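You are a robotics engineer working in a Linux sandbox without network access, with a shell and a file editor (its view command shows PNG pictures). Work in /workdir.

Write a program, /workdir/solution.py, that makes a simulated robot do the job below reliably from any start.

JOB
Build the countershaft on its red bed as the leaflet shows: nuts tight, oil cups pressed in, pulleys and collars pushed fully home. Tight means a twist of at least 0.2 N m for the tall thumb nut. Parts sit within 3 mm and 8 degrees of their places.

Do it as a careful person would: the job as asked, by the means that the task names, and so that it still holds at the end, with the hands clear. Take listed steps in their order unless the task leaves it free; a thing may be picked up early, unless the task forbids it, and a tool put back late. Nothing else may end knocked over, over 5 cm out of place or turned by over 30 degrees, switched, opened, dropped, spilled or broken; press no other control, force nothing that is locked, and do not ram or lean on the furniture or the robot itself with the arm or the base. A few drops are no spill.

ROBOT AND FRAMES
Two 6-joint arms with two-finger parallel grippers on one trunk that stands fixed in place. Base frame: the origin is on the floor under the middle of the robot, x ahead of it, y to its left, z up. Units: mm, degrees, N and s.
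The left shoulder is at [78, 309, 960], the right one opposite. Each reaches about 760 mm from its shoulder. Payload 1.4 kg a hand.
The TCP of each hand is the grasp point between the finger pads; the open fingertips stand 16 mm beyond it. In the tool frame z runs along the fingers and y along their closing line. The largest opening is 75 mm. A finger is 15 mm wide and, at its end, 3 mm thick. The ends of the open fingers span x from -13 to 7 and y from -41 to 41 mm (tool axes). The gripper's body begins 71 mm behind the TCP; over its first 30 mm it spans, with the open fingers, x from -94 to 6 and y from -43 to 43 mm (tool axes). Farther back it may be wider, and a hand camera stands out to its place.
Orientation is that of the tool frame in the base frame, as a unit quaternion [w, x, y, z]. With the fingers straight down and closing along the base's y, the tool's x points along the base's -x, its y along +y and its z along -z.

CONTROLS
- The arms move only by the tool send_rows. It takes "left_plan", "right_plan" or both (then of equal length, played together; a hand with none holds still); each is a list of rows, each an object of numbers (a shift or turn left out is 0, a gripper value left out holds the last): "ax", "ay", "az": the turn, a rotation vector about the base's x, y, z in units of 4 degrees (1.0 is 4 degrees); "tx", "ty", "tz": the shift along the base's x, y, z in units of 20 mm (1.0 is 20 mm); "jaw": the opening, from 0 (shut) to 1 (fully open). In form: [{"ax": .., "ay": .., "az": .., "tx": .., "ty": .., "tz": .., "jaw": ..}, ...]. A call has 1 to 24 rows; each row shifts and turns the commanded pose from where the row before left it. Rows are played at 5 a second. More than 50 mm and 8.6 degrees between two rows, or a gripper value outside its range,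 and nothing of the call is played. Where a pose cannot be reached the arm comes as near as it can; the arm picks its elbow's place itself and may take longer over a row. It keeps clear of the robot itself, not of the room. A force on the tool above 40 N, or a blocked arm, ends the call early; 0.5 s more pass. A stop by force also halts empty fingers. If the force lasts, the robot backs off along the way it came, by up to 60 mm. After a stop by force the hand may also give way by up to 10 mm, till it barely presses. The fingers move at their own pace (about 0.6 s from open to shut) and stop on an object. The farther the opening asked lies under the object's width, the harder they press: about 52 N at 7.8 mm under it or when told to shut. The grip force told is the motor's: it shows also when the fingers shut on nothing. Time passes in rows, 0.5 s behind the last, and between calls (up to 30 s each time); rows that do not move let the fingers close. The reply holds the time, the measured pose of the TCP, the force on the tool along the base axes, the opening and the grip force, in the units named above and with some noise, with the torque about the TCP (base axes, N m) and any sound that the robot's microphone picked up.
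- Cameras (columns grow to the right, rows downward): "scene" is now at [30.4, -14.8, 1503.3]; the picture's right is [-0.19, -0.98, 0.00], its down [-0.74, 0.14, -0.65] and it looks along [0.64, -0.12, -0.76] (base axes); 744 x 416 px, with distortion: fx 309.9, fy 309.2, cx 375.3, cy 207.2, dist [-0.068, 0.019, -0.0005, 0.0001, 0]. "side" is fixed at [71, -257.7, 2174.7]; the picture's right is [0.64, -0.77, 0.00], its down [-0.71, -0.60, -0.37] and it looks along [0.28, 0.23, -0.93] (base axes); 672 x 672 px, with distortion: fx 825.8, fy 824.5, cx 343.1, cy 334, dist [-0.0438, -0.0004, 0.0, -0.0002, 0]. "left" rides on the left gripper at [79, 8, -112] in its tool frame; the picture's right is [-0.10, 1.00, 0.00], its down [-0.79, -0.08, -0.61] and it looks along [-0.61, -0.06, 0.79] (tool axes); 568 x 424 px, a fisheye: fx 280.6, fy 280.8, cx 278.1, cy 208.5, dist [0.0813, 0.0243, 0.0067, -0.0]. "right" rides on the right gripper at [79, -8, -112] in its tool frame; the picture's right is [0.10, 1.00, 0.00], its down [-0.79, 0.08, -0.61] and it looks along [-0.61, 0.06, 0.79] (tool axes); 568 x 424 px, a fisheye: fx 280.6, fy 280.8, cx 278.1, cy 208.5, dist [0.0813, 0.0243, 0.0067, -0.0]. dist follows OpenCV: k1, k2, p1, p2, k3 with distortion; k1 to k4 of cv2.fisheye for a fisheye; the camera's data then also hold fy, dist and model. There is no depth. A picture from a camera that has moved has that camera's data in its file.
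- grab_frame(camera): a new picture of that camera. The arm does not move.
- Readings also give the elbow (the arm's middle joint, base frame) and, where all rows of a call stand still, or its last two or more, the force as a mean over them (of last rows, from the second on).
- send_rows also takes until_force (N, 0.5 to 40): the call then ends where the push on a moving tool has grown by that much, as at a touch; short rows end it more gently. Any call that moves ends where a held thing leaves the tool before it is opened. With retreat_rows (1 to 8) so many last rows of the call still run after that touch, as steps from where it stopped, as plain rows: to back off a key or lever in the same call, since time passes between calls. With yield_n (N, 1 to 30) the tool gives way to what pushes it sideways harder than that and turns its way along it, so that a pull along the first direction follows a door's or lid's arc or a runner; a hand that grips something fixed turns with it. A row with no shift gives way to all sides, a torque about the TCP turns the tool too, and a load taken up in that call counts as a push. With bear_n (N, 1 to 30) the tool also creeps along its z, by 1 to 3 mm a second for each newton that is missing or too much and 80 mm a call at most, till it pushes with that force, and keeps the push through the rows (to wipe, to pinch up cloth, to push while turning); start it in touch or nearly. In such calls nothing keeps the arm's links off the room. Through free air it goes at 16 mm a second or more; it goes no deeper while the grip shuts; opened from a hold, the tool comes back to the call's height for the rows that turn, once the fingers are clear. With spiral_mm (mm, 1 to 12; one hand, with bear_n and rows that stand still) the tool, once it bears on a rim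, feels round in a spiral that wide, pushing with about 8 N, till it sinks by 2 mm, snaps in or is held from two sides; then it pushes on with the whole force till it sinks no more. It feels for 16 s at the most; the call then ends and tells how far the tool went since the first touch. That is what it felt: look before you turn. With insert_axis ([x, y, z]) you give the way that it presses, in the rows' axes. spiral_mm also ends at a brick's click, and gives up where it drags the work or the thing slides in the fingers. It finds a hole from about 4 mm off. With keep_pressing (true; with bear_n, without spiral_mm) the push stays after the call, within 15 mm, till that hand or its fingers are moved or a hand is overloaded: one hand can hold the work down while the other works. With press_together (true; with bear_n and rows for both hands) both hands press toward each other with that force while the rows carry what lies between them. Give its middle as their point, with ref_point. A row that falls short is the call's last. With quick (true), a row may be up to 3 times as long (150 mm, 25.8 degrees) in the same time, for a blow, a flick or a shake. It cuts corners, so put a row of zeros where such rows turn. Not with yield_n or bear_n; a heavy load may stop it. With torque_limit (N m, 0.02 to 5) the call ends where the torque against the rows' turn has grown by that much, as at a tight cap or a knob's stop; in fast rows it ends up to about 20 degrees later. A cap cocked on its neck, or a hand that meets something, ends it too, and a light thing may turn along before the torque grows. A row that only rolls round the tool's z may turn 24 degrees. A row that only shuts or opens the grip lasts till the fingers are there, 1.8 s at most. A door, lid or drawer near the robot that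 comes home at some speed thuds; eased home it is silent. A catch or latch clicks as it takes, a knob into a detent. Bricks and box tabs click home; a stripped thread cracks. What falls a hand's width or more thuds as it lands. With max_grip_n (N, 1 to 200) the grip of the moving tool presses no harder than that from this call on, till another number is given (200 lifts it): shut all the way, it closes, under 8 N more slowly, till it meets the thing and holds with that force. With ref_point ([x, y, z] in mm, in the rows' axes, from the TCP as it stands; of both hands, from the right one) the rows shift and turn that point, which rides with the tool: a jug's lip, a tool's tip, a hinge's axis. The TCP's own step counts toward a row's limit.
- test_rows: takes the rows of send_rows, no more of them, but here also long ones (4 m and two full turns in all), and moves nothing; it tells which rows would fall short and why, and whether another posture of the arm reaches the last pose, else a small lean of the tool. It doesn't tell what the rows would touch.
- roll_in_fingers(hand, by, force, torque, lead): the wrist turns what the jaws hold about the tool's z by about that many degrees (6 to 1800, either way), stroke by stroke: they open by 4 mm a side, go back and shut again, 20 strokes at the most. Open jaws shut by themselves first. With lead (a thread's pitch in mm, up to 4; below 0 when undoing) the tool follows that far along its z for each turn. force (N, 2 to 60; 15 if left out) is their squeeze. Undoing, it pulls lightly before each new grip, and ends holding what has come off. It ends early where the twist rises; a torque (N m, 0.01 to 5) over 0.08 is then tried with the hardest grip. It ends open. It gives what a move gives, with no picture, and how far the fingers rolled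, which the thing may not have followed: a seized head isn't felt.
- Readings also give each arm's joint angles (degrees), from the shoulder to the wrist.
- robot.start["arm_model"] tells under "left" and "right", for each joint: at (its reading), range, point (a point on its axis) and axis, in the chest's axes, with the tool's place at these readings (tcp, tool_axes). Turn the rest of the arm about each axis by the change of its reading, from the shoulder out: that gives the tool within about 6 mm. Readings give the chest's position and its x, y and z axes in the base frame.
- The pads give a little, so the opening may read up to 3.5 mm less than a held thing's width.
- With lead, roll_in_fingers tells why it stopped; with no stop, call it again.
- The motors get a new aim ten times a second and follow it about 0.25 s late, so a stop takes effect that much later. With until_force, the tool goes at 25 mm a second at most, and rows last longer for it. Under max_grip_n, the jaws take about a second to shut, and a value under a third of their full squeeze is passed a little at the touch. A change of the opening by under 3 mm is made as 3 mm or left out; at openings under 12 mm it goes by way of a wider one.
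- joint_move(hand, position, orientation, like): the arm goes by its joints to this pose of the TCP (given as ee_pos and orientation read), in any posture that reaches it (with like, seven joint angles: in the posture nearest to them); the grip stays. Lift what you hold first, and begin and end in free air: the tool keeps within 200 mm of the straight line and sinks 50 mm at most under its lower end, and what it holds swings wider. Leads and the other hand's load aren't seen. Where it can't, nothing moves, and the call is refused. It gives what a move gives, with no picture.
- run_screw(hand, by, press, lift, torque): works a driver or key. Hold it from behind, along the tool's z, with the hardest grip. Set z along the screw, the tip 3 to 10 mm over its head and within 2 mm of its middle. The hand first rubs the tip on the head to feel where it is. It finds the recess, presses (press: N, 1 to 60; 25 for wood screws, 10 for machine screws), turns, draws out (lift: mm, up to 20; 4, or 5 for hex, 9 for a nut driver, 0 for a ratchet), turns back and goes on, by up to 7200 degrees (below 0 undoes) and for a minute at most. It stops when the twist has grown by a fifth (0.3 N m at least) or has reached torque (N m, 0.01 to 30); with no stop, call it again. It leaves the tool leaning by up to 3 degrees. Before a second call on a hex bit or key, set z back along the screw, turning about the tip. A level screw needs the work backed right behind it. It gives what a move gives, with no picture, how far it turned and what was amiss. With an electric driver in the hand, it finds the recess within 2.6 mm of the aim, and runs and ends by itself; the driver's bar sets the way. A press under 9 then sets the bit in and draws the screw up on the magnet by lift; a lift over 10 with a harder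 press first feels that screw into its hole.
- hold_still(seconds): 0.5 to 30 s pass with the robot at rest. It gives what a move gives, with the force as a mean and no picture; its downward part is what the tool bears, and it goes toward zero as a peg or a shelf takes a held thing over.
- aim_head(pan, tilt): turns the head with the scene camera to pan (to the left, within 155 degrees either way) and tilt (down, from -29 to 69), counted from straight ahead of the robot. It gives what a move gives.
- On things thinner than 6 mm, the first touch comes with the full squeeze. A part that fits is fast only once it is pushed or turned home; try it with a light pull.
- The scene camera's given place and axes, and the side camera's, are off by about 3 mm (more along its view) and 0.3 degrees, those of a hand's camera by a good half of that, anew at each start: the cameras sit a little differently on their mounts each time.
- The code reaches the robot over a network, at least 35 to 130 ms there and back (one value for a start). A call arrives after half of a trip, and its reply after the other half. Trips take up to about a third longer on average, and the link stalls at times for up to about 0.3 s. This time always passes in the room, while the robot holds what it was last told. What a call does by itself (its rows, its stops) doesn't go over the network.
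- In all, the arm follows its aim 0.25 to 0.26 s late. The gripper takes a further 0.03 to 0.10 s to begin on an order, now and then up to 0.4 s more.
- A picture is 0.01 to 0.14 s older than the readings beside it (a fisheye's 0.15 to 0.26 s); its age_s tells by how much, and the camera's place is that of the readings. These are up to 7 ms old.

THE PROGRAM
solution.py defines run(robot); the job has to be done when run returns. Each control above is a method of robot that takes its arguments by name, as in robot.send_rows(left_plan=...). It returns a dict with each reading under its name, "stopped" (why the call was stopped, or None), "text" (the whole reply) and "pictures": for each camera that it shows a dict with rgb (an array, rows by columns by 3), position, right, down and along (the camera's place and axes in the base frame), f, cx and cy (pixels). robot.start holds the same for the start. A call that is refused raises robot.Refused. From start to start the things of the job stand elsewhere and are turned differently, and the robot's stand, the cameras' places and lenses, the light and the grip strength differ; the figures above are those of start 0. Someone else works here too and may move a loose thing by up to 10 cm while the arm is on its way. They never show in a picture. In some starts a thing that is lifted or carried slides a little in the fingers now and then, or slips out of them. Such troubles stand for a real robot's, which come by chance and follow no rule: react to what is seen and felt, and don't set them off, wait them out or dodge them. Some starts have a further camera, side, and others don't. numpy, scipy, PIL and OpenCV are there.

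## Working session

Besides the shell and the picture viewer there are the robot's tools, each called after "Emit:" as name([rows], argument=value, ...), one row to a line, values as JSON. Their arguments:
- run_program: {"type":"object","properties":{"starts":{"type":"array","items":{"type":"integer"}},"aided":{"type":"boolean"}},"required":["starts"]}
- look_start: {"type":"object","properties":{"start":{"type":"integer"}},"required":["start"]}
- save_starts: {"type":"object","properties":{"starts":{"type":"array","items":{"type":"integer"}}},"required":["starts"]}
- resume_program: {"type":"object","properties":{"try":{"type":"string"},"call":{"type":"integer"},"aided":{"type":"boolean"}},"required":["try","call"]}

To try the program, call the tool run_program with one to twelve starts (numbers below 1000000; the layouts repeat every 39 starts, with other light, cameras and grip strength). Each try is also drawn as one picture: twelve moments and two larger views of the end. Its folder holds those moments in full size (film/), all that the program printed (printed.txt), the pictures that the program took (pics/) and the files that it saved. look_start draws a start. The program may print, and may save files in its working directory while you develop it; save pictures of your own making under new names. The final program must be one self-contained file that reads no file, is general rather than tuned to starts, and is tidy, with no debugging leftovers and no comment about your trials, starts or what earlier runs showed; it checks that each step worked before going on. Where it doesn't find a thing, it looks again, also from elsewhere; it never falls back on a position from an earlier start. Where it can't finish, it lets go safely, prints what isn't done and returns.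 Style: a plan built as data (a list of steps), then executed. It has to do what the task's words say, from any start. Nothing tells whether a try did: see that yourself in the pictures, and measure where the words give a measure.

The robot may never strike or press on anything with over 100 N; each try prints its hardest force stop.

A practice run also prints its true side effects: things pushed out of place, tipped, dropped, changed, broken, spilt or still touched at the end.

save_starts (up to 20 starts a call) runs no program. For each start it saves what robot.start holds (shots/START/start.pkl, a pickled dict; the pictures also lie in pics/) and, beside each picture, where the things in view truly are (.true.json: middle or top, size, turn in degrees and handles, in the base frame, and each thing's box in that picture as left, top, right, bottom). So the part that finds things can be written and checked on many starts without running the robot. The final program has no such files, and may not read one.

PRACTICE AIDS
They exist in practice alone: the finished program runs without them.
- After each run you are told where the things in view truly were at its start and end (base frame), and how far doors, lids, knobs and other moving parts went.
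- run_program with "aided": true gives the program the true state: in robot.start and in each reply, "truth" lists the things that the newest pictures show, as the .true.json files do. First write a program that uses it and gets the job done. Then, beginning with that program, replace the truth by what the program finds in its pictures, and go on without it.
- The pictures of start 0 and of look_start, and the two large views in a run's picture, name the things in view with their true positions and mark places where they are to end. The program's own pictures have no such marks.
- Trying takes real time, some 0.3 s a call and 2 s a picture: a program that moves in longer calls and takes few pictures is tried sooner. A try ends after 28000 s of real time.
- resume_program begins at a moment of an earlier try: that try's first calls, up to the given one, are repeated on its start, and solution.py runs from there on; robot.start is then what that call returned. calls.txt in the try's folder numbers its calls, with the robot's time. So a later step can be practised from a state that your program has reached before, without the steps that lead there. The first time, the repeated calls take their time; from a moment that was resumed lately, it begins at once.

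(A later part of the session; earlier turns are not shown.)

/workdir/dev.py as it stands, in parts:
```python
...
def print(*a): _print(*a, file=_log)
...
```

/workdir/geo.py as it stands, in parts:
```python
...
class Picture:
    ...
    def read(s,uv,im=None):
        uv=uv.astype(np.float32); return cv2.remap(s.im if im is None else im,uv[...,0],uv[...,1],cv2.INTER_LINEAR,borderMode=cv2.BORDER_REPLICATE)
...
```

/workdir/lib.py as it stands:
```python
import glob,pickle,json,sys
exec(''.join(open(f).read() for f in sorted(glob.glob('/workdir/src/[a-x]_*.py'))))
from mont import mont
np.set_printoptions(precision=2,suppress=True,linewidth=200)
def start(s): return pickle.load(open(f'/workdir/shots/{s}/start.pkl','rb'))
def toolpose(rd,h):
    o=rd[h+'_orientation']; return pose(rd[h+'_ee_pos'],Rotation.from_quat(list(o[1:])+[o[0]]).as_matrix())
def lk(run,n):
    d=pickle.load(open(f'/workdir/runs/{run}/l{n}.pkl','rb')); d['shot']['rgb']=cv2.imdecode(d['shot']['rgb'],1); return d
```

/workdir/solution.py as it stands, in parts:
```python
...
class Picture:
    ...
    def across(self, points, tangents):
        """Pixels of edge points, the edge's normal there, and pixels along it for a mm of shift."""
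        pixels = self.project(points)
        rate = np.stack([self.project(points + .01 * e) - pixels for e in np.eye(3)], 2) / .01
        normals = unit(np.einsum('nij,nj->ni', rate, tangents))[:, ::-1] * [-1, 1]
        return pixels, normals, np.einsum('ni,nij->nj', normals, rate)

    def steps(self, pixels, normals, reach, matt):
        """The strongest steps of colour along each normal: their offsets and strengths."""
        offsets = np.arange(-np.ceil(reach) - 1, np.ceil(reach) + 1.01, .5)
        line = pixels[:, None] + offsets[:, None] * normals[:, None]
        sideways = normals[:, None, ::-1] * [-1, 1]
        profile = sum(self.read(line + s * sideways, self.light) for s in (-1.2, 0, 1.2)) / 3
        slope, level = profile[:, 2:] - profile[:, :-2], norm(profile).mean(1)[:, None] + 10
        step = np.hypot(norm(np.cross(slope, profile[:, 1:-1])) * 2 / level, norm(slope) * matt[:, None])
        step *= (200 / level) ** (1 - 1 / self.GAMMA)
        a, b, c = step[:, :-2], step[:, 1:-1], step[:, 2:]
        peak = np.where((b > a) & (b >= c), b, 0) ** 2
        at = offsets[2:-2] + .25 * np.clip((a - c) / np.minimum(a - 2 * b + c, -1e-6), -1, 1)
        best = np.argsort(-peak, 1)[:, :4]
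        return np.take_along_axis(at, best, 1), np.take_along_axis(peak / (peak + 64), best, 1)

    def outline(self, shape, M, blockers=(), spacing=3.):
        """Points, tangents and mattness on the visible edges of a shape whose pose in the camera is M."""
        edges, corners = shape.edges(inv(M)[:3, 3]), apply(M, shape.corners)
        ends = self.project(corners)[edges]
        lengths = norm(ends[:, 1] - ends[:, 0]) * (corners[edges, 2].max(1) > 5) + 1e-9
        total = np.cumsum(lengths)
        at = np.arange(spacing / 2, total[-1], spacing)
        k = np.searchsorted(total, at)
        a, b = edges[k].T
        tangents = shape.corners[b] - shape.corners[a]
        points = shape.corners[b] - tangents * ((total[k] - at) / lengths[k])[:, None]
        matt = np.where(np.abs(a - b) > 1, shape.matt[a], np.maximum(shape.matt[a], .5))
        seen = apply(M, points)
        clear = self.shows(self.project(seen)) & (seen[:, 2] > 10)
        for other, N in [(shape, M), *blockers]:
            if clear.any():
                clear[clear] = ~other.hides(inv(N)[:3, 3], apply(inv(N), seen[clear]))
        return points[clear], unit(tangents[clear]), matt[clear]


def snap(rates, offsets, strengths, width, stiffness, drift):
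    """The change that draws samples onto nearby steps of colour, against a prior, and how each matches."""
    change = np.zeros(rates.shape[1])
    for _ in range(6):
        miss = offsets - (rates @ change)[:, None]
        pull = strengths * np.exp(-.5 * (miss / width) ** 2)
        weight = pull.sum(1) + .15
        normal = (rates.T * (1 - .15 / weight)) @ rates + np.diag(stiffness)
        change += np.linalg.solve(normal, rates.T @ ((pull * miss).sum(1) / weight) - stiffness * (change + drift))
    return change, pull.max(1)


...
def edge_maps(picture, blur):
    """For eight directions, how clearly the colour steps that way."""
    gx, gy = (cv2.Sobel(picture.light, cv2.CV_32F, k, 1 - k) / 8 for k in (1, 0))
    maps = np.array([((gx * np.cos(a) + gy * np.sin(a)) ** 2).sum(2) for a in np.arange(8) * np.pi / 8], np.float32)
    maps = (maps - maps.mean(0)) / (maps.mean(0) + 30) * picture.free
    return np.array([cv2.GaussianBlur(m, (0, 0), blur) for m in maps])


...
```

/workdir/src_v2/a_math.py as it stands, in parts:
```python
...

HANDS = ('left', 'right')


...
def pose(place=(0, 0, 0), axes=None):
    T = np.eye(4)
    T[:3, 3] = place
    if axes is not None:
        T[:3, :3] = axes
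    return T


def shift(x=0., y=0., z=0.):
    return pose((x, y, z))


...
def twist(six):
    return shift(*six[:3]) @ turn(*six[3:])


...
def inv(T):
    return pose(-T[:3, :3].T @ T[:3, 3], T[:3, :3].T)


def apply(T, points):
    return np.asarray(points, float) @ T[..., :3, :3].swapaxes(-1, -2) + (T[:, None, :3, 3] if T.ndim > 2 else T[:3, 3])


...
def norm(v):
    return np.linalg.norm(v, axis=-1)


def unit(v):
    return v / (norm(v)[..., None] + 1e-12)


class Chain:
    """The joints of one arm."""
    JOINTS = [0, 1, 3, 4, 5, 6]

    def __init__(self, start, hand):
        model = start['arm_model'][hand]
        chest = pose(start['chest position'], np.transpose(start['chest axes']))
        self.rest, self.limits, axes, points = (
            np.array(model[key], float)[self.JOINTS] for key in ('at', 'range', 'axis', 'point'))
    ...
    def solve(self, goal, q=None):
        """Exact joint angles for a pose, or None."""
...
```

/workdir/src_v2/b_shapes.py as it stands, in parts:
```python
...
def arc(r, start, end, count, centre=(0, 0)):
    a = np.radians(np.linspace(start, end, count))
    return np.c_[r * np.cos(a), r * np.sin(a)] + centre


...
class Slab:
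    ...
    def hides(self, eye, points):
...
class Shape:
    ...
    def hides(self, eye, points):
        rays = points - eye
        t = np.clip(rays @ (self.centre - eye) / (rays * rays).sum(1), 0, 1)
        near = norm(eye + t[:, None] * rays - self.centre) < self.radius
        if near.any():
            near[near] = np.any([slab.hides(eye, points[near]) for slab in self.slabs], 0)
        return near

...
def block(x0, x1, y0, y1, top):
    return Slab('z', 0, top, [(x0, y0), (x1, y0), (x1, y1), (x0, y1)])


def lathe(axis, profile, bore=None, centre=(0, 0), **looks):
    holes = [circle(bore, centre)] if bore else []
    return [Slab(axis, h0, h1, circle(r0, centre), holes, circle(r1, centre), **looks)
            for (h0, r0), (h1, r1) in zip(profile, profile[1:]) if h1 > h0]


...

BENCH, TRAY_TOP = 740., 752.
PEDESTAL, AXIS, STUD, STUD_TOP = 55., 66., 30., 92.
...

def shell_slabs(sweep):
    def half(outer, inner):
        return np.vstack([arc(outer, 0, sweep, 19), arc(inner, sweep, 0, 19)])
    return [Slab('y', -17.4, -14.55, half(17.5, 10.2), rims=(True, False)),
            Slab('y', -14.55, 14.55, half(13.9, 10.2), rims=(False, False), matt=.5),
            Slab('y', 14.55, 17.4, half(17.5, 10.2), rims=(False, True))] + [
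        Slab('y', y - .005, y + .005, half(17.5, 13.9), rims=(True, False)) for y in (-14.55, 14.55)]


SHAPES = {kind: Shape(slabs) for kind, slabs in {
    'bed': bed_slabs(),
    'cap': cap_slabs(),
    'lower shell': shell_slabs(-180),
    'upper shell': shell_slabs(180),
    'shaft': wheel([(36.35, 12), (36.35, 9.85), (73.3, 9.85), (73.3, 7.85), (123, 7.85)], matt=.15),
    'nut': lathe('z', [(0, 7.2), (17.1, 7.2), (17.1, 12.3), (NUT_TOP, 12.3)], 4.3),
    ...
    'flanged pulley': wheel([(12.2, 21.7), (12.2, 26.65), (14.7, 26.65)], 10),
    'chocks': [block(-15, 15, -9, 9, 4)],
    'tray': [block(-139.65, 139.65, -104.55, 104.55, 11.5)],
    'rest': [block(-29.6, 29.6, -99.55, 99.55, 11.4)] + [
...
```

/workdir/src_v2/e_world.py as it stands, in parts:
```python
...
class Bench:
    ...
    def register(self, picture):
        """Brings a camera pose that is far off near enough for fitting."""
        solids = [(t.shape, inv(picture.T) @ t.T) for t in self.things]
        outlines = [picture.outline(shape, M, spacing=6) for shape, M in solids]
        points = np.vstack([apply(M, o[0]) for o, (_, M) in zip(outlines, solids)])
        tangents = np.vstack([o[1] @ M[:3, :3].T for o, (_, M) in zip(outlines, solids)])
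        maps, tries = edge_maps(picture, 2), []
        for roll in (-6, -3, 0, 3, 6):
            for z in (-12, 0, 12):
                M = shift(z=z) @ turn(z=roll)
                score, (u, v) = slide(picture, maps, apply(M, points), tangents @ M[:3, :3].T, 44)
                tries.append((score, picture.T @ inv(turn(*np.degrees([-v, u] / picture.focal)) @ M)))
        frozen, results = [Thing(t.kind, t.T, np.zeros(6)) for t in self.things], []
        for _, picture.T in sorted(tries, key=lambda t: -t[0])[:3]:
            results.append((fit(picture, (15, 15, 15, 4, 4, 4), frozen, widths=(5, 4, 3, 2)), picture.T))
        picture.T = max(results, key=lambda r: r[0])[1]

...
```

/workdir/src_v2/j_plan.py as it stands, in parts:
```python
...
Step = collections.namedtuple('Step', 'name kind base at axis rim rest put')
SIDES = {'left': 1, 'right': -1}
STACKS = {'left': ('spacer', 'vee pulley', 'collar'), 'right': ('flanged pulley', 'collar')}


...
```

```bash
cd /workdir; cat dev.py xc.py x8.py x9.py off.py
```

```text
# ------------- DEV ONLY
import pickle, time
TILT = False; T0 = time.time()
np.set_printoptions(precision=2, suppress=True, linewidth=200)
_print = print; _log = open('log.txt', 'w', buffering=1)
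def print(*a): _print(*a, file=_log)
class Counted:
    def __init__(s, robot, n=0): s.r, s.start, s.Refused, s.n, s.pics = robot, robot.start, robot.Refused, n, 0
    def __getattr__(s, k):
        def call(**kw):
            s.n += 1; r = getattr(s.r, k)(**kw); s.last = r
            odd = [l for l in r['text'].split('\n') if l and not l.startswith(('left_', 'right_', 'chest', 'head', 'clock', 'left joints', 'right joints', 'truth'))]
            if odd and k != 'grab_frame': print('   !', k, [l[:300] for l in odd])
            s.truth = r.get('truth', None) or s.__dict__.get('truth'); s.clock = r.get('clock', s.__dict__.get('clock'))
            return r
        return call
def overlay(picture, things, name):
    im = cv2.resize(picture.rgb[:290, :, ::-1].copy(), None, fx=3, fy=3, interpolation=cv2.INTER_CUBIC)
    solids = [(t.shape, inv(picture.T) @ t.T) for t in things]
    for k, (s, M) in enumerate(solids):
        if norm(apply(M, s.centre)) - s.radius > 400: continue
        p = picture.outline(s, M, solids[:k] + solids[k + 1:], 4)[0]
        if len(p):
            for u, v in picture.project(apply(M, p)): cv2.circle(im, (int((u + .5) * 48 - 8), int((v + .5) * 48 - 8)), 10, (255, 255, 0), -1, cv2.LINE_AA, 4)
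    cv2.imwrite(name, im[::-1, ::-1], [cv2.IMWRITE_JPEG_QUALITY, 88])
_look = Bench.look
def look(self, arm, *a, **k):
    T0, g0 = arm.tool, arm.grip
    pre = dict(things=[(t.kind, t.T, t.slack) for t in self.things], held=arm.held and (arm.held.kind, arm.grip), tool=arm.tool, mount=arm.mount, q=arm.q, order=arm.order, pull=arm.pull, opening=arm.opening, hand=arm.hand, load=arm.load, call=self.robot.n + 1, reply={k: v for k, v in arm.reply.items() if k not in ('pictures', 'truth', 'text')})
    picture, match = _look(self, arm, *a, **k); self.robot.pics += 1
    shot = dict(self.robot.last['pictures'][arm.hand]); shot['rgb'] = cv2.imencode('.png', shot['rgb'])[1]
    pickle.dump(dict(pre, shot=shot, after=arm.tool, match=match), open(f'l{self.robot.pics}.pkl', 'wb'))
    print(f'  look {self.robot.pics} c{self.robot.n} {arm.hand[0]} m{match:.2f} d', gap(T0, arm.tool).round(1), 'p %.1f' % arm.pull[0], *(('held', round(arm.held.match, 2), gap(g0, arm.grip).round(1)) if arm.held else ()))
    tr = self.robot.last.get('truth') or []; tr = tr['things'] if isinstance(tr, dict) else tr
    if TILT: print('      tilts', [(round(x['centre'][1]), round(x['centre'][2]), x['tilt']) for x in tr if 'shell' in x['name'] and x['centre'][2] > 785])
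    overlay(picture, self.things + ([arm.held] if arm.held else []), f'o{self.robot.pics}.jpg')
    return picture, match
Bench.look = look
def checkpoint(b, name):
    r = b.robot; st = {k: v for k, v in b.__dict__.items() if k != 'robot'}
    def plain(o, memo):
        if isinstance(o, (Thing, Arm, Chain)):
            if id(o) not in memo:
                memo[id(o)] = d = {'__c': type(o).__name__}
                d.update({k: plain(v, memo) for k, v in o.__dict__.items() if k not in ('robot', 'shape', 'reply')})
            return memo[id(o)]
        if isinstance(o, dict): return {k: plain(v, memo) for k, v in o.items()}
        if isinstance(o, (list, tuple)): return type(o)(plain(v, memo) for v in o)
        return o
    pickle.dump((r.n, r.pics, plain(st, {})), open(name + '.ck', 'wb')); print('CHECKPOINT', name, 'call', r.n, 'clock', r.clock, 'real', round(time.time() - T0))
def restore(robot, path):
    n, pics, st = pickle.load(open(path, 'rb')); r = Counted(robot, n); r.pics = pics; memo = {}
    def back(o):
        if isinstance(o, dict) and '__c' in o:
            if id(o) not in memo:
                memo[id(o)] = x = object.__new__(globals()[o['__c']])
                x.__dict__.update({k: back(v) for k, v in o.items() if k != '__c'})
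                if o['__c'] == 'Thing': x.shape = SHAPES[x.kind]
                if o['__c'] == 'Arm': x.robot = r
            return memo[id(o)]
        if isinstance(o, dict): return {k: back(v) for k, v in o.items()}
        if isinstance(o, (list, tuple)): return type(o)(back(v) for v in o)
        return o
    b = object.__new__(Bench); b.__dict__.update(back(st)); b.robot = r
    return b
def from_truth(b, s=None):
    th = b.robot.start['truth']; th = th['things'] if isinstance(th, dict) else th
    def at(n, z):
        t = [t for t in th if n in t['name']][0]; return shift(*t['centre'][:2], z) @ turn(z=t['yaw'] + 90)
    b.bed = Thing('bed', at('bed', 740), (1, 1, 0, 0, 0, 1)); b.shaft = Thing('shaft', at('stepped', 773.9), (1, 1, .3, 0, 0, 1))
    b.things = [b.bed, b.shaft, Thing('rest', at('stepped', 740), (1, 1, 0, 0, 0, 1)), Thing('tray', shift(570, 280, 740), STILL), Thing('tray', shift(570, -220, 740), STILL)]
    L = []
    for y, s in ((212, 1), (-152, -1)):
        L += [('lower shell', 465, y, 773.9), ('upper shell', 530, y, 752), ('cap', 615, y, 752), ('nut', 465, y + 68 * s, 752), ('nut', 530, y + 68 * s, 752), ('oil cup', 615, y + 68 * s, 754)]
    L += [('spacer', 464.5, 348, 765.2), ('vee pulley', 550.6, 348, 781), ('collar', 635.5, 348, 766.4), ('flanged pulley', 499.2, -288, 778.8), ('collar', 600.3, -288, 766.4)]
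    b.things += [Thing(k, shift(*p), (.5, .5, 0, 0, 0, 0 if k in ('nut', 'oil cup') else 1)) for k, *p in L]
def setup(robot):
    b=Bench(Counted(robot)); from_truth(b); b.placed['bed']=b.bed
    b.fixtures=[Thing('chocks',shift(*t.place[:2],752),np.zeros(6)) for t in b.things if t.kind in ('spacer','collar','vee pulley','flanged pulley')]
    for a in b.arms.values():
        a.jump(shift(420,30+300*a.side,960)@aim(10)); a.move(shift(560,30+230*a.side,900)@aim(30)); b.look(a,True); b.look(a)
        a.move(shift(480,30+130*a.side,900)@aim(25,-20*a.side)); b.look(a,True); park(b,a)
    for t in b.things: t.slack=np.array(STILL)*(np.array(t.slack)>0)
    return b
def resync(b):
    for a in b.arms.values(): a.jump(a.chain.at(a.q))
def report(b):
    r=b.robot.grab_frame(camera='scene').get('truth') or []; r=r['things'] if isinstance(r,dict) else r
    bed=[x for x in r if 'bed' in x['name']]
    if bed:
        B=inv(shift(*bed[0]['centre'][:2],740)@turn(z=bed[0]['yaw']+90))
        for x in r: print('  T',x['name'],apply(B,x['centre']).round(1),x['yaw']-bed[0]['yaw'],x['tilt'])
def go(b):
    t0=time.time()
    for k,step in enumerate(PLAN):
        if step.name in b.placed: continue
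        try: install(b,step)
        except Trouble as e:
            print('TROUBLE',step.name,e); _print('TROUBLE',step.name,e); checkpoint(b,'trouble'); time.sleep(3); report(b); return
        checkpoint(b,'s%d'%k)
    park(b,b.busy); report(b); _print('done',round(time.time()-t0),'cpu',round(time.process_time()))
def run(robot): go(setup(robot))
TILT=True
PLAN=PLAN[:7]
def run(robot):
    b=setup(robot)
    for a in b.arms.values():
        for x,z,t in ((470,860,0),(520,870,10)):
            travel(b,a,shift(x,30+250*a.side,z)@aim(t),OPEN); b.look(a)
        park(b,a)
    for t in b.things:
        if t.kind=='tray': t.slack=np.array(STILL)*3
    go(b)
from lib import *
class Fake:
    def __init__(s,n): s.start=start(n); s.n=0
def truth_of(n):
    d=json.load(open(f'/workdir/shots/{n}/pics/000_scene.true.json')); return d['things'] if isinstance(d,dict) else d
BEDS=np.load('/workdir/beds.npy')
TRAYL=[]
for y, s in ((212, 1), (-152, -1)):
    TRAYL += [('lower shell', 465, y, 773.9), ('upper shell', 530, y, 752), ('cap', 615, y, 752), ('nut', 465, y + 68 * s, 752), ('nut', 530, y + 68 * s, 752), ('oil cup', 615, y + 68 * s, 754)]
TRAYL += [('spacer', 464.5, 348, 765.2), ('vee pulley', 550.6, 348, 781), ('collar', 635.5, 348, 766.4), ('flanged pulley', 499.2, -288, 778.8), ('collar', 600.3, -288, 766.4)]
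```

```bash
cd /workdir; cat lib.py plancheck.py mont.py; ls runs | tail -20; ls runs/029_start0 2>/dev/null | head -30; ls v | tail -30
```

```text
import glob,pickle,json,sys
exec(''.join(open(f).read() for f in sorted(glob.glob('/workdir/src/[a-x]_*.py'))))
from mont import mont
np.set_printoptions(precision=2,suppress=True,linewidth=200)
def start(s): return pickle.load(open(f'/workdir/shots/{s}/start.pkl','rb'))
def toolpose(rd,h):
    o=rd[h+'_orientation']; return pose(rd[h+'_ee_pos'],Rotation.from_quat(list(o[1:])+[o[0]]).as_matrix())
def lk(run,n):
    d=pickle.load(open(f'/workdir/runs/{run}/l{n}.pkl','rb')); d['shot']['rgb']=cv2.imdecode(d['shot']['rgb'],1); return d
exec(open("lib.py").read()); exec(open("off.py").read().replace("from lib import *",""))
import time,builtins
L=[int(x) for x in sys.argv[1:]] or [0,1,5,18,22,25]
for n in L:
    b=Bench(Fake(n)); b.robot.clock=0; x,y,w=BEDS[n]
    b.bed=Thing('bed',shift(x,y,740)@turn(z=w),STILL); b.placed['bed']=b.bed
    t=[t for t in truth_of(n) if 'stepped' in t['name']][0]; S=lambda z:shift(*t['centre'][:2],z)@turn(z=t['yaw']+90)
    b.shaft=Thing('shaft',S(773.9),STILL)
    b.things=[b.bed,b.shaft,Thing('rest',S(740),STILL),Thing('tray',shift(570,280,740),STILL),Thing('tray',shift(570,-220,740),STILL)]+[Thing(k,shift(*p),STILL) for k,*p in TRAYL]
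    b.fixtures=[Thing('chocks',shift(*t.place[:2],752),np.zeros(6)) for t in b.things if t.kind in ('spacer','collar','vee pulley','flanged pulley')]
    out=[]; t0=time.time()
    def take(bench,arm,thing,hold): arm.held=thing; arm.hh=hold; out.append('%s %s%s'%(thing.kind[:3],arm.hand[0],'*' if (thing.place[1]-30)*arm.side<-60 else ''))
    def use(*a): pass
    def pr(*a):
        if a[0]=='==': pr.s=a[3][6:]
    print=pr
    def mkput(orig):
        def put(bench,arm,step,home):
            out[-1]+=' %s t%d'%(pr.s,np.degrees(np.arccos(-(home()@arm.hh.T)[2,2]))); arm.held.T=home()
            if orig is screw_on_:
                h,f,l=widest_sweep(bench,arm,arm.held,home()); out[-1]+=' sw%d/%d'%(np.degrees(np.arccos(-h[2,2])),f-l)
            if orig is slide_on:
                c,p=map(np.array,pokes(step.kind)); out[-1]+=' pk%.1f'%(rate(bench,arm,home()@p,22,1,[shift(*(20*home()[:3,1]))],arm.held)-c).max()
        return put
    screw_on_=globals().get('screw_on_',screw_on)
    for step in PLAN:
        put=mkput(step.put)
        if step.put is screw_on_: screw_on=put
        try: install(b,step._replace(put=put))
        except Trouble as e: out.append('!!'+step.name+str(e)); p=[t for t in b.things if t.kind==step.kind and t not in b.placed.values()][0]; p.T=b.placed[step.base].T@step.at; b.placed[step.name]=p
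    builtins.print(n,BEDS[n],'%.0fs'%(time.time()-t0),' | '.join(out))
import sys,cv2,numpy as np
def mont(ims,cols,out,scale=1):
    h=max(i.shape[0] for i in ims); w=max(i.shape[1] for i in ims)
    rows=(len(ims)+cols-1)//cols
    M=np.zeros((rows*h,cols*w,3),np.uint8)
    for k,i in enumerate(ims):
        M[k//cols*h:k//cols*h+i.shape[0],k%cols*w:k%cols*w+i.shape[1]]=i
    if scale!=1: M=cv2.resize(M,None,fx=scale,fy=scale,interpolation=cv2.INTER_CUBIC if scale>1 else cv2.INTER_AREA)
    cv2.imwrite(out,M)
if __name__=='__main__':
    mont([cv2.imread(f) for f in sys.argv[4:]],int(sys.argv[2]),sys.argv[1],float(sys.argv[3]))
016_start0
017_start0
018_start0
019_start0
020_start0
021_start0
022_start0
023_start2
024_start2
025_start2
026_start2
027_start2
028_start1
028_start2
028_start22
028_start25
029_start1
029_start22
029_start25
029_start7
o25.png
o26.png
o27.png
o28.png
o29.png
o30.png
o31.png
o32.png
o33.png
o34.png
o35.png
o36.png
o49.png
o50.png
o51.png
o52.png
o53.png
o54.png
o55.png
o56.png
o57.png
o58.png
o59.png
o6.png
o60.png
o61.png
o62.png
o7.png
o8.png
o9.png
```

View /workdir/start0/pics/000_scene.png

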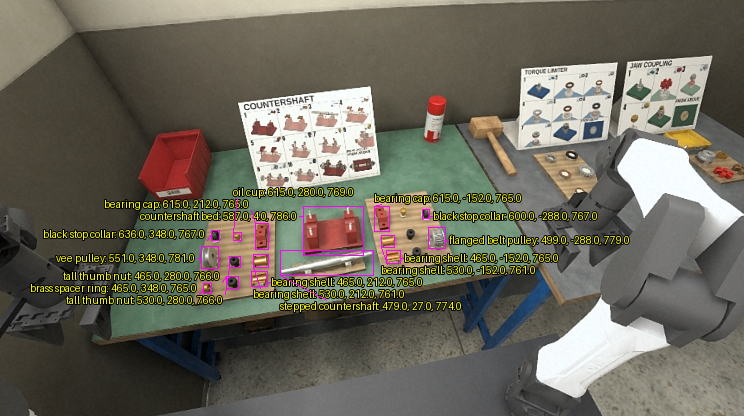

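View /workdir/start0/pics/000_side.png

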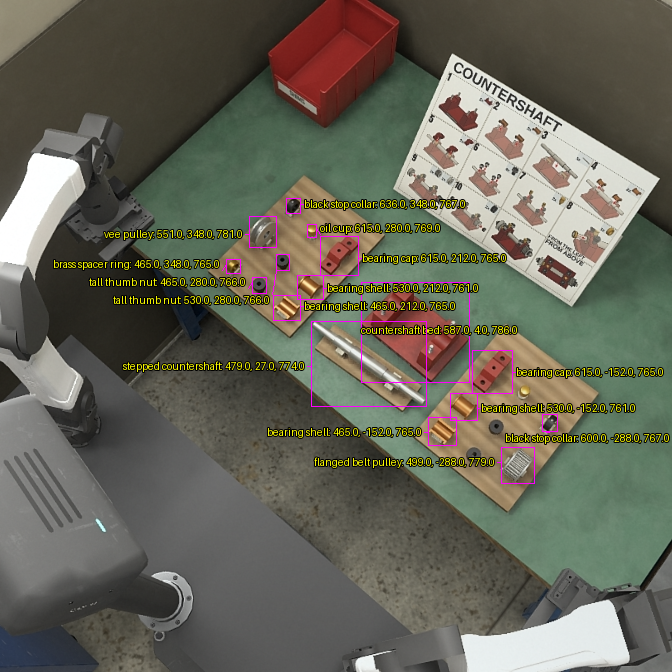

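```bash
cd /workdir; python3 - <<'E'
import re,glob,numpy as np
np.set_printoptions(precision=2,suppress=True,linewidth=200)
R=[]
for f in sorted(glob.glob('runs/02[89]*/log.txt')):
    for l in open(f):
        m=re.match(r'\s+look (\d+) c\d+ . m([\d.]+) d \[([^\]]*)\]',l)
        if m:
            d=np.array(m[3].split(),float); R.append((int(m[1]),float(m[2]),np.linalg.norm(d[:3]),np.linalg.norm(d[3:])))
R=np.array(R); print(len(R))
for name,s in (('first',R[:,0]<=6),('later',R[:,0]>6)):
    print(name,np.percentile(R[s,1:],[0,1,5,50,95,99,100],axis=0).T)
from lib import *
s=start(0); c=Chain(s,'left'); print(c.limits); print(s.keys())
print(np.array([start(k)['head pan, tilt'] for k in range(40)]).T)
print(np.array([start(k)['pictures']['scene']['position'] for k in range(0,40,4)]))
E
grep -h "sweep" runs/028*/log.txt; grep -h CHECKPOINT runs/028_start1/log.txt
```

```text
327
first [[ 0.73  0.73  0.74  0.79  0.84  0.84  0.84]
 [ 0.    0.    0.    0.96  6.06 11.6  11.8 ]
 [ 0.    0.    0.    0.22  4.52  5.73  5.76]]
later [[0.63 0.63 0.66 0.71 0.78 0.8  0.83]
 [0.1  0.1  0.17 0.75 3.3  5.36 6.76]
 [0.   0.   0.   0.14 0.52 0.66 1.02]]
[[-148.  173.]
 [ -88.  118.]
 [   2.  175.]
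 [ -88.   88.]
 [   2.  178.]
 [-118.  118.]]
dict_keys(['stopped', 'text', 'clock', 'left_ee_pos', 'left_orientation', 'left_force', 'left_torque', 'left_gripper_width', 'left_finger_force', 'left_joint angles', 'left_elbow', 'right_ee_pos', 'right_orientation', 'right_force', 'right_torque', 'right_gripper_width', 'right_finger_force', 'right_joint angles', 'right_elbow', 'chest position', 'chest axes', 'head pan, tilt', 'pictures', 'arm_model'])
[[-10.9  16.8 -12.8 -16.6  12.6  -0.3 -11.4  -4.5  18.5   6.   -2.2  -4.9  -1.3  -1.4   5.1   6.2  -8.5   0.    3.3   3.   -7.9  22.8   3.9   6.9  10.8   6.1  -8.7   1.   -5.7   7.4   2.    3.6
    0.1   1.1   1.8   9.7   5.3  15.    4.8   0.7]
 [ 49.1  56.2  63.6  47.7  60.8  53.1  53.7  54.9  45.9  55.1  54.2  55.9  54.4  52.8  46.4  45.4  61.4  53.9  52.8  53.   49.9  52.8  52.1  54.3  59.5  54.6  47.8  53.8  54.4  54.7  53.7  53.2
   57.2  44.   53.7  56.3  53.   55.5  54.3  53.4]]
[[  30.4  -14.8 1503.3]
 [  18.1   14.3 1488.6]
 [  30.4   25.5 1507.7]
 [  26.7   -1.7 1496.4]
 [  18.3   -9.6 1488. ]
 [  30.4  -10.6 1502.4]
 [  20.    12.6 1490.1]
 [  26.3   -7.3 1496.3]
 [  23.8    0.1 1492.9]
 [  27.7    6.8 1498.1]]
  sweep 53.0 6.0 -102.0
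  sweep 41.0 6.0 -114.0
CHECKPOINT s0 call 34 clock 48.3
CHECKPOINT s1 call 58 clock 83.5
CHECKPOINT s2 call 81 clock 119.6
CHECKPOINT s3 call 106 clock 153.0
CHECKPOINT s4 call 133 clock 191.0
CHECKPOINT s5 call 158 clock 228.2
CHECKPOINT trouble call 171 clock 248.4
```

```bash
cd /workdir; python3 - <<'E'
s=open('src/b_shapes.py').read()
s=s.replace('''def shell_slabs(sweep):
    def half(outer, inner):
        return np.vstack([arc(outer, 0, sweep, 19), arc(inner, sweep, 0, 19)])''','''def shell_slabs():
    def half(outer, inner):
        return np.vstack([arc(outer, 0, -180, 19), arc(inner, -180, 0, 19)])''')
s=s.replace("""    'lower shell': shell_slabs(-180),
    'upper shell': shell_slabs(180),
""","""    'shell': shell_slabs(),
""")
s=s.replace("""    'chocks': [block(-15, 15, -9, 9, 4)],
""","""    'blocks': [block(6 * a, 14 * a, -10, 10, 11) for a in (-1, 1)],
    'peg': lathe('z', [(0, 3.5), (8, 3.5)]),
    'socket': lathe('z', [(0, 8), (8, 8)]),
    'chocks': [block(-15, 15, -9, 9, 4)],
""")
s=s.replace("BENCH, TRAY_TOP = 740., 752.","BENCH = 740.")
open('src/b_shapes.py','w').write(s)
E
cat > src/c_vision.py <<'E'


# ---------------------------------------------------------------- fitting shapes to pictures

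MATERIALS = {  # against the bench's top, in logarithms: red over green, green over blue, brightness; their spreads
    'green': ((.03, -.02, .03), (.07, .06, .35)),
    'wood': ((.39, .08, .05), (.05, .05, .35)),
    'red': ((.95, -.03, -.35), (.18, .08, .45)),
    'bronze': ((.62, .37, -.04), (.1, .13, .4)),
    'brass': ((.5, .64, -.2), (.09, .18, .35)),
    'black': ((.28, -.13, -.8), (.07, .08, .35)),
    'steel': ((.26, -.1, .15), (.06, .08, .35)),
}


class Thing:
    """Something with a shape and a pose. `match` tells how well its edges agreed at the `seen` points last tried."""

    def __init__(self, kind, T, slack=0):
        self.kind, self.shape, self.T = kind, SHAPES[kind], T
        self.match, self.seen = 0., 0
        self.loosen(slack)

    def loosen(self, slack, frame=None):
        """Lets fits shift and turn the thing by about so much, along the axes of a frame or of the base."""
        self.slack = np.zeros(6) + slack
        self.pivot = inv(self.T) @ (pose(self.middle) if frame is None else frame)

    def changed(self, six):
        return self.T @ self.pivot @ twist(six) @ inv(self.pivot)

    @property
    def middle(self):
        return apply(self.T, self.shape.centre)


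class Picture:
    GAMMA = 2.2

    def __init__(self, shot):
        self.rgb = shot['rgb'].astype(np.float32)
        self.T = pose(shot['position'], np.c_[shot['right'], shot['down'], shot['along']])
        self.focal = np.array([shot['f'], shot.get('fy', shot['f'])])
        self.middle = np.array([shot['cx'], shot['cy']])
        self.dist = np.r_[shot.get('dist', []), np.zeros(5)][:5]
        self.fisheye = shot.get('model') == 'fisheye'
        self.light = cv2.GaussianBlur(128 * (self.rgb / 128) ** self.GAMMA, (0, 0), .6)
        self.free = np.zeros(self.rgb.shape[:2], bool)
        self.free[4:-4, 4:-4] = True
        self.maps = {}

    def project(self, points):
        k = self.dist
        if self.fisheye:
            r = norm(points[:, :2]) + 1e-9
            angle = np.minimum(np.arctan2(r, points[:, 2]), 1.4)
            flat = points[:, :2] * (angle * np.polyval([k[3], k[2], k[1], k[0], 1], angle ** 2) / r)[:, None]
        else:
            x, y = (points[:, :2] / np.maximum(points[:, 2:], 1)).T
            q = np.minimum(x * x + y * y, 3)
            gain = np.polyval([k[4], k[1], k[0], 1], q)
            flat = np.c_[x * gain + 2 * k[2] * x * y + k[3] * (q + 2 * x * x),
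                         y * gain + 2 * k[3] * x * y + k[2] * (q + 2 * y * y)]
        return flat * self.focal + self.middle

    def cells(self, pixels):
        """Rows and columns of the nearest pixels."""
        return tuple(np.clip(pixels[..., k] + .5, 0, self.free.shape[1 - k] - 1).astype(int) for k in (1, 0))

    def spots(self, points):
        return self.cells(self.project(apply(inv(self.T), points)))

    def solid(self, thing):
        return thing.shape, inv(self.T) @ thing.T

    def cover(self, clouds):
        """Marks the pixels within the hull of each cloud of points."""
        marks = np.zeros(self.free.shape, np.uint8)
        for points in clouds:
            if points[:, 2].min() > 5:
                cv2.fillConvexPoly(marks, cv2.convexHull(np.round(self.project(points)).astype(np.int32)), 1)
        return marks > 0

    def silhouette(self, things):
        return self.cover([apply(M, slab.corners) for shape, M in map(self.solid, things) for slab in shape.slabs])

    def without(self, marks):
        other = copy.copy(self)
        other.free = self.free & ~marks
        return other

    def stuff(self, material):
        """For each pixel, how likely it shows a material."""
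        if material not in self.maps:
            looks = np.log(cv2.GaussianBlur(self.rgb, (0, 0), .8) + 8) @ [[1, 0, 1 / 3], [-1, 1, 1 / 3], [0, -1, 1 / 3]]
            top = self.spots(grid(range(400, 800, 6), range(-450, 500, 6), [BENCH]))
            top = looks[top][self.free[top]]
            looks -= np.median(top[top[:, 0] <= np.percentile(top[:, 0], 20)], 0)
            odds = {name: (1 + (((looks - mean) / spread) ** 2).sum(2) / 6) ** -4.5 / np.prod(spread)
                    for name, (mean, spread) in MATERIALS.items()}
            total = sum(odds.values()) + 1
            self.maps.update({name: (o / total).astype(np.float32) for name, o in odds.items()})
        return self.maps[material]

    def edges(self, blur):
        """For eight directions, how clearly the colour steps that way."""
        if blur not in self.maps:
            gx, gy = (cv2.Sobel(self.light, cv2.CV_32F, k, 1 - k) / 8 for k in (1, 0))
            maps = np.array([((gx * np.cos(a) + gy * np.sin(a)) ** 2).sum(2) for a in np.arange(8) * np.pi / 8], np.float32)
            self.maps[blur] = np.array([cv2.GaussianBlur(m, (0, 0), blur) for m in (maps - maps.mean(0)) / (maps.mean(0) + 30)])
        return self.maps[blur]

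    def across(self, points, tangents):
        """Pixels of edge points, the edge's normal there, and pixels for a mm of shift."""
        pixels = self.project(points)
        rate = np.stack([self.project(points + .01 * e) - pixels for e in np.eye(3)], 2) / .01
        return pixels, unit(np.einsum('nij,nj->ni', rate, tangents))[:, ::-1] * [-1, 1], rate

    def scan(self, points, tangents, frame, changes, blur):
        """How well edge points lie on the picture's edges after each small shift and turn of a frame they ride on."""
        pixels, normals, rate = self.across(points, tangents)
        way = np.round(np.arctan2(normals[:, 1], normals[:, 0]) * 8 / np.pi).astype(int) % 8
        rates, scores = leverage(points, rate, frame).astype(np.float32), []
        for part in np.array_split(changes, 1 + len(changes) // 1000):
            cells = self.cells(pixels + np.tensordot(part.astype(np.float32), rates, (1, 2)))
            scores.append((self.edges(blur)[(way, *cells)] * self.free[cells]).sum(1))
        return np.concatenate(scores) / (len(points) + 10)

    def steps(self, pixels, normals, reach, matt):
        """The strongest steps of colour along each normal: their offsets and strengths."""
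        offsets = np.arange(-np.ceil(reach) - 1, np.ceil(reach) + 1.01, .5)
        line = pixels[:, None] + offsets[:, None] * normals[:, None]
        profile = sum(cv2.remap(self.light, (line + s * normals[:, None, ::-1] * [-1, 1]).astype(np.float32), None,
                                cv2.INTER_LINEAR, borderMode=cv2.BORDER_REPLICATE) for s in (-1.2, 0, 1.2)) / 3
        slope, level = profile[:, 2:] - profile[:, :-2], norm(profile).mean(1)[:, None] + 10
        step = np.hypot(norm(np.cross(slope, profile[:, 1:-1])) * 2 / level, norm(slope) * matt[:, None])
        step *= (200 / level) ** (1 - 1 / self.GAMMA)
        a, b, c = step[:, :-2], step[:, 1:-1], step[:, 2:]
        peak = np.where((b > a) & (b >= c), b, 0) ** 2
        at = offsets[2:-2] + .25 * np.clip((a - c) / np.minimum(a - 2 * b + c, -1e-6), -1, 1)
        best = np.argsort(-peak, 1)[:, :4]
        return np.take_along_axis(at, best, 1), np.take_along_axis(peak / (peak + 64), best, 1)

    def outline(self, shape, M, blockers=(), spacing=3.):
        """Points, tangents and mattness on the visible edges of a shape whose pose in the camera is M."""
        edges, corners = shape.edges(inv(M)[:3, 3]), apply(M, shape.corners)
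        ends = self.project(corners)[edges]
        lengths = norm(ends[:, 1] - ends[:, 0]) * (corners[edges, 2].max(1) > 5) + 1e-9
        total = np.cumsum(lengths)
        at = np.arange(spacing / 2, total[-1], spacing)
        k = np.searchsorted(total, at)
        a, b = edges[k].T
        tangents = corners[b] - corners[a]
        points = corners[b] - tangents * ((total[k] - at) / lengths[k])[:, None]
        matt = np.where(np.abs(a - b) > 1, shape.matt[a], np.maximum(shape.matt[a], .5))
        clear = self.free[self.cells(self.project(points))] & (points[:, 2] > 10)
        for other, N in [(shape, M), *blockers]:
            if clear.any():
                clear[clear] = ~other.hides(inv(N)[:3, 3], apply(inv(N), points[clear]))
        return points[clear], unit(tangents[clear]), matt[clear]


def leverage(points, rate, frame):
    """Pixels for each shift and turn of a frame that the points ride on."""
    arms = (points - frame[:3, 3])[:, None]
    return np.concatenate([rate @ frame[:3, :3], np.radians(np.cross(arms, rate)) @ frame[:3, :3]], 2)


def snap(rates, offsets, strengths, width, stiffness, drift):
    """The change that draws samples onto nearby steps of colour, against a prior, and how each matches."""
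    change = np.zeros(rates.shape[1])
    for _ in range(6):
        miss = offsets - (rates @ change)[:, None]
        pull = strengths * np.exp(-.5 * (miss / width) ** 2)
        weight = pull.sum(1) + .15
        normal = (rates.T * (1 - .15 / weight)) @ rates + np.diag(stiffness)
        change += np.linalg.solve(normal, rates.T @ ((pull * miss).sum(1) / weight) - stiffness * (change + drift))
    return change, pull.max(1)


def fit(picture, things, blockers=(), slack=0, widths=(3, 2, 1.3, .9, .7)):
    """Moves the things, and the camera within its slack, till the edges agree; tells how well they do."""
    stiffness = 1 / np.maximum(np.concatenate([np.zeros(6) + slack] + [t.slack for t in things]), 1e-3) ** 2
    drift = np.zeros(len(stiffness))
    for stage, width in enumerate(widths):
        solids = [picture.solid(t) for t in things]
        if stage % 2 == 0:
            drawn = solids
            outlines = [picture.outline(*s, [*solids[:k], *solids[k + 1:], *blockers]) for k, s in enumerate(solids)]
            owner = np.repeat(np.arange(len(things)), [len(o[0]) for o in outlines])
            if not len(owner):
                match = np.zeros(0)
                break
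        since = [M @ inv(N) for (_, M), (_, N) in zip(solids, drawn)]
        points = np.vstack([apply(M, o[0]) for M, o in zip(since, outlines)])
        pixels, normals, rate = picture.across(points, np.vstack([o[1] for o in outlines]))
        rate, rates = normals[:, None] @ rate, np.zeros((len(owner), len(things) + 1, 6))
        rates[:, 0] = -leverage(points, rate, np.eye(4))[:, 0]
        for k, thing in enumerate(things):
            rates[owner == k, k + 1] = leverage(points[owner == k], rate[owner == k], solids[k][1] @ thing.pivot)[:, 0]
        steps = picture.steps(pixels, normals, 2.5 * width, np.concatenate([o[2] for o in outlines]))
        change, match = snap(rates.reshape(len(owner), -1), *steps, width, stiffness, drift)
        drift += change
        picture.T = picture.T @ twist(change[:6])
        for k, thing in enumerate(things):
            thing.T = thing.changed(change[6 * k + 6:6 * k + 12])
    for k, thing in enumerate(things):
        thing.seen = (owner == k).sum()
        thing.match = match[owner == k].sum() / (thing.seen + 5)
    return match.sum() / (len(match) + 5)


def seek(picture, guesses, changes, blockers, count=3):
    """Tries each guess after each of the changes, and gives the best few, fitted."""
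    tries = []
    for guess in guesses:
        shape, M = picture.solid(guess)
        scores = picture.scan(*picture.outline(shape, M, blockers, 4)[:2], M @ guess.pivot, changes, 1.3)
        tries.append((scores.max(), copy.copy(guess)))
        tries[-1][1].T = guess.changed(changes[scores.argmax()])
    best = [thing for _, thing in sorted(tries, key=lambda t: -t[0])[:count]]
    for thing in best:
        fit(picture, [thing], blockers, widths=(2, 1.3, .9, .7))
    return best


def register(picture, things):
    """Brings a camera pose that is far off near enough for fitting."""
    points, tangents, _ = map(np.concatenate, zip(*(picture.outline(*picture.solid(t), spacing=8) for t in things)))
    frozen, start, results = [Thing(t.kind, t.T) for t in things], picture.T, []
    changes = grid([0], [0], (-12, 0, 12), np.arange(-9, 9.1, .5), np.arange(-9, 9.1, .5), (-6, -3, 0, 3, 6))
    scores = picture.scan(points, tangents, np.eye(4), changes, 2)
    for _ in range(3):
        best = changes[scores.argmax()]
        scores[norm((changes - best)[:, 3:5]) < 1.6] = -1
        picture.T = start @ inv(twist(best))
        results.append((fit(picture, frozen, slack=(15, 15, 15, 4, 4, 4), widths=(5, 4, 3, 2)), picture.T))
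    picture.T = max(results, key=lambda r: r[0])[1]
E
python3 - <<'E'
s=open('/workdir/src/a_math.py').read()
s=s.replace('''def unit(v):
    return v / (norm(v)[..., None] + 1e-12)
''','''def unit(v):
    return v / (norm(v)[..., None] + 1e-12)


def grid(*values):
    """Every combination of the values, one to a row."""
    return np.stack(np.meshgrid(*values, indexing='ij'), -1).reshape(-1, len(values)).astype(float)


def angle_between(A, B):
    return np.degrees(np.arccos(np.clip(((A * B)[..., :3, :3].sum((-1, -2)) - 1) / 2, -1, 1)))
''')
s=s.replace('''HANDS = ('left', 'right')
''','''SIDES = {'left': 1, 'right': -1}
UP = np.array([0., 0, 1])
''')
open('/workdir/src/a_math.py','w').write(s)
E
```

```text
(no output)
```

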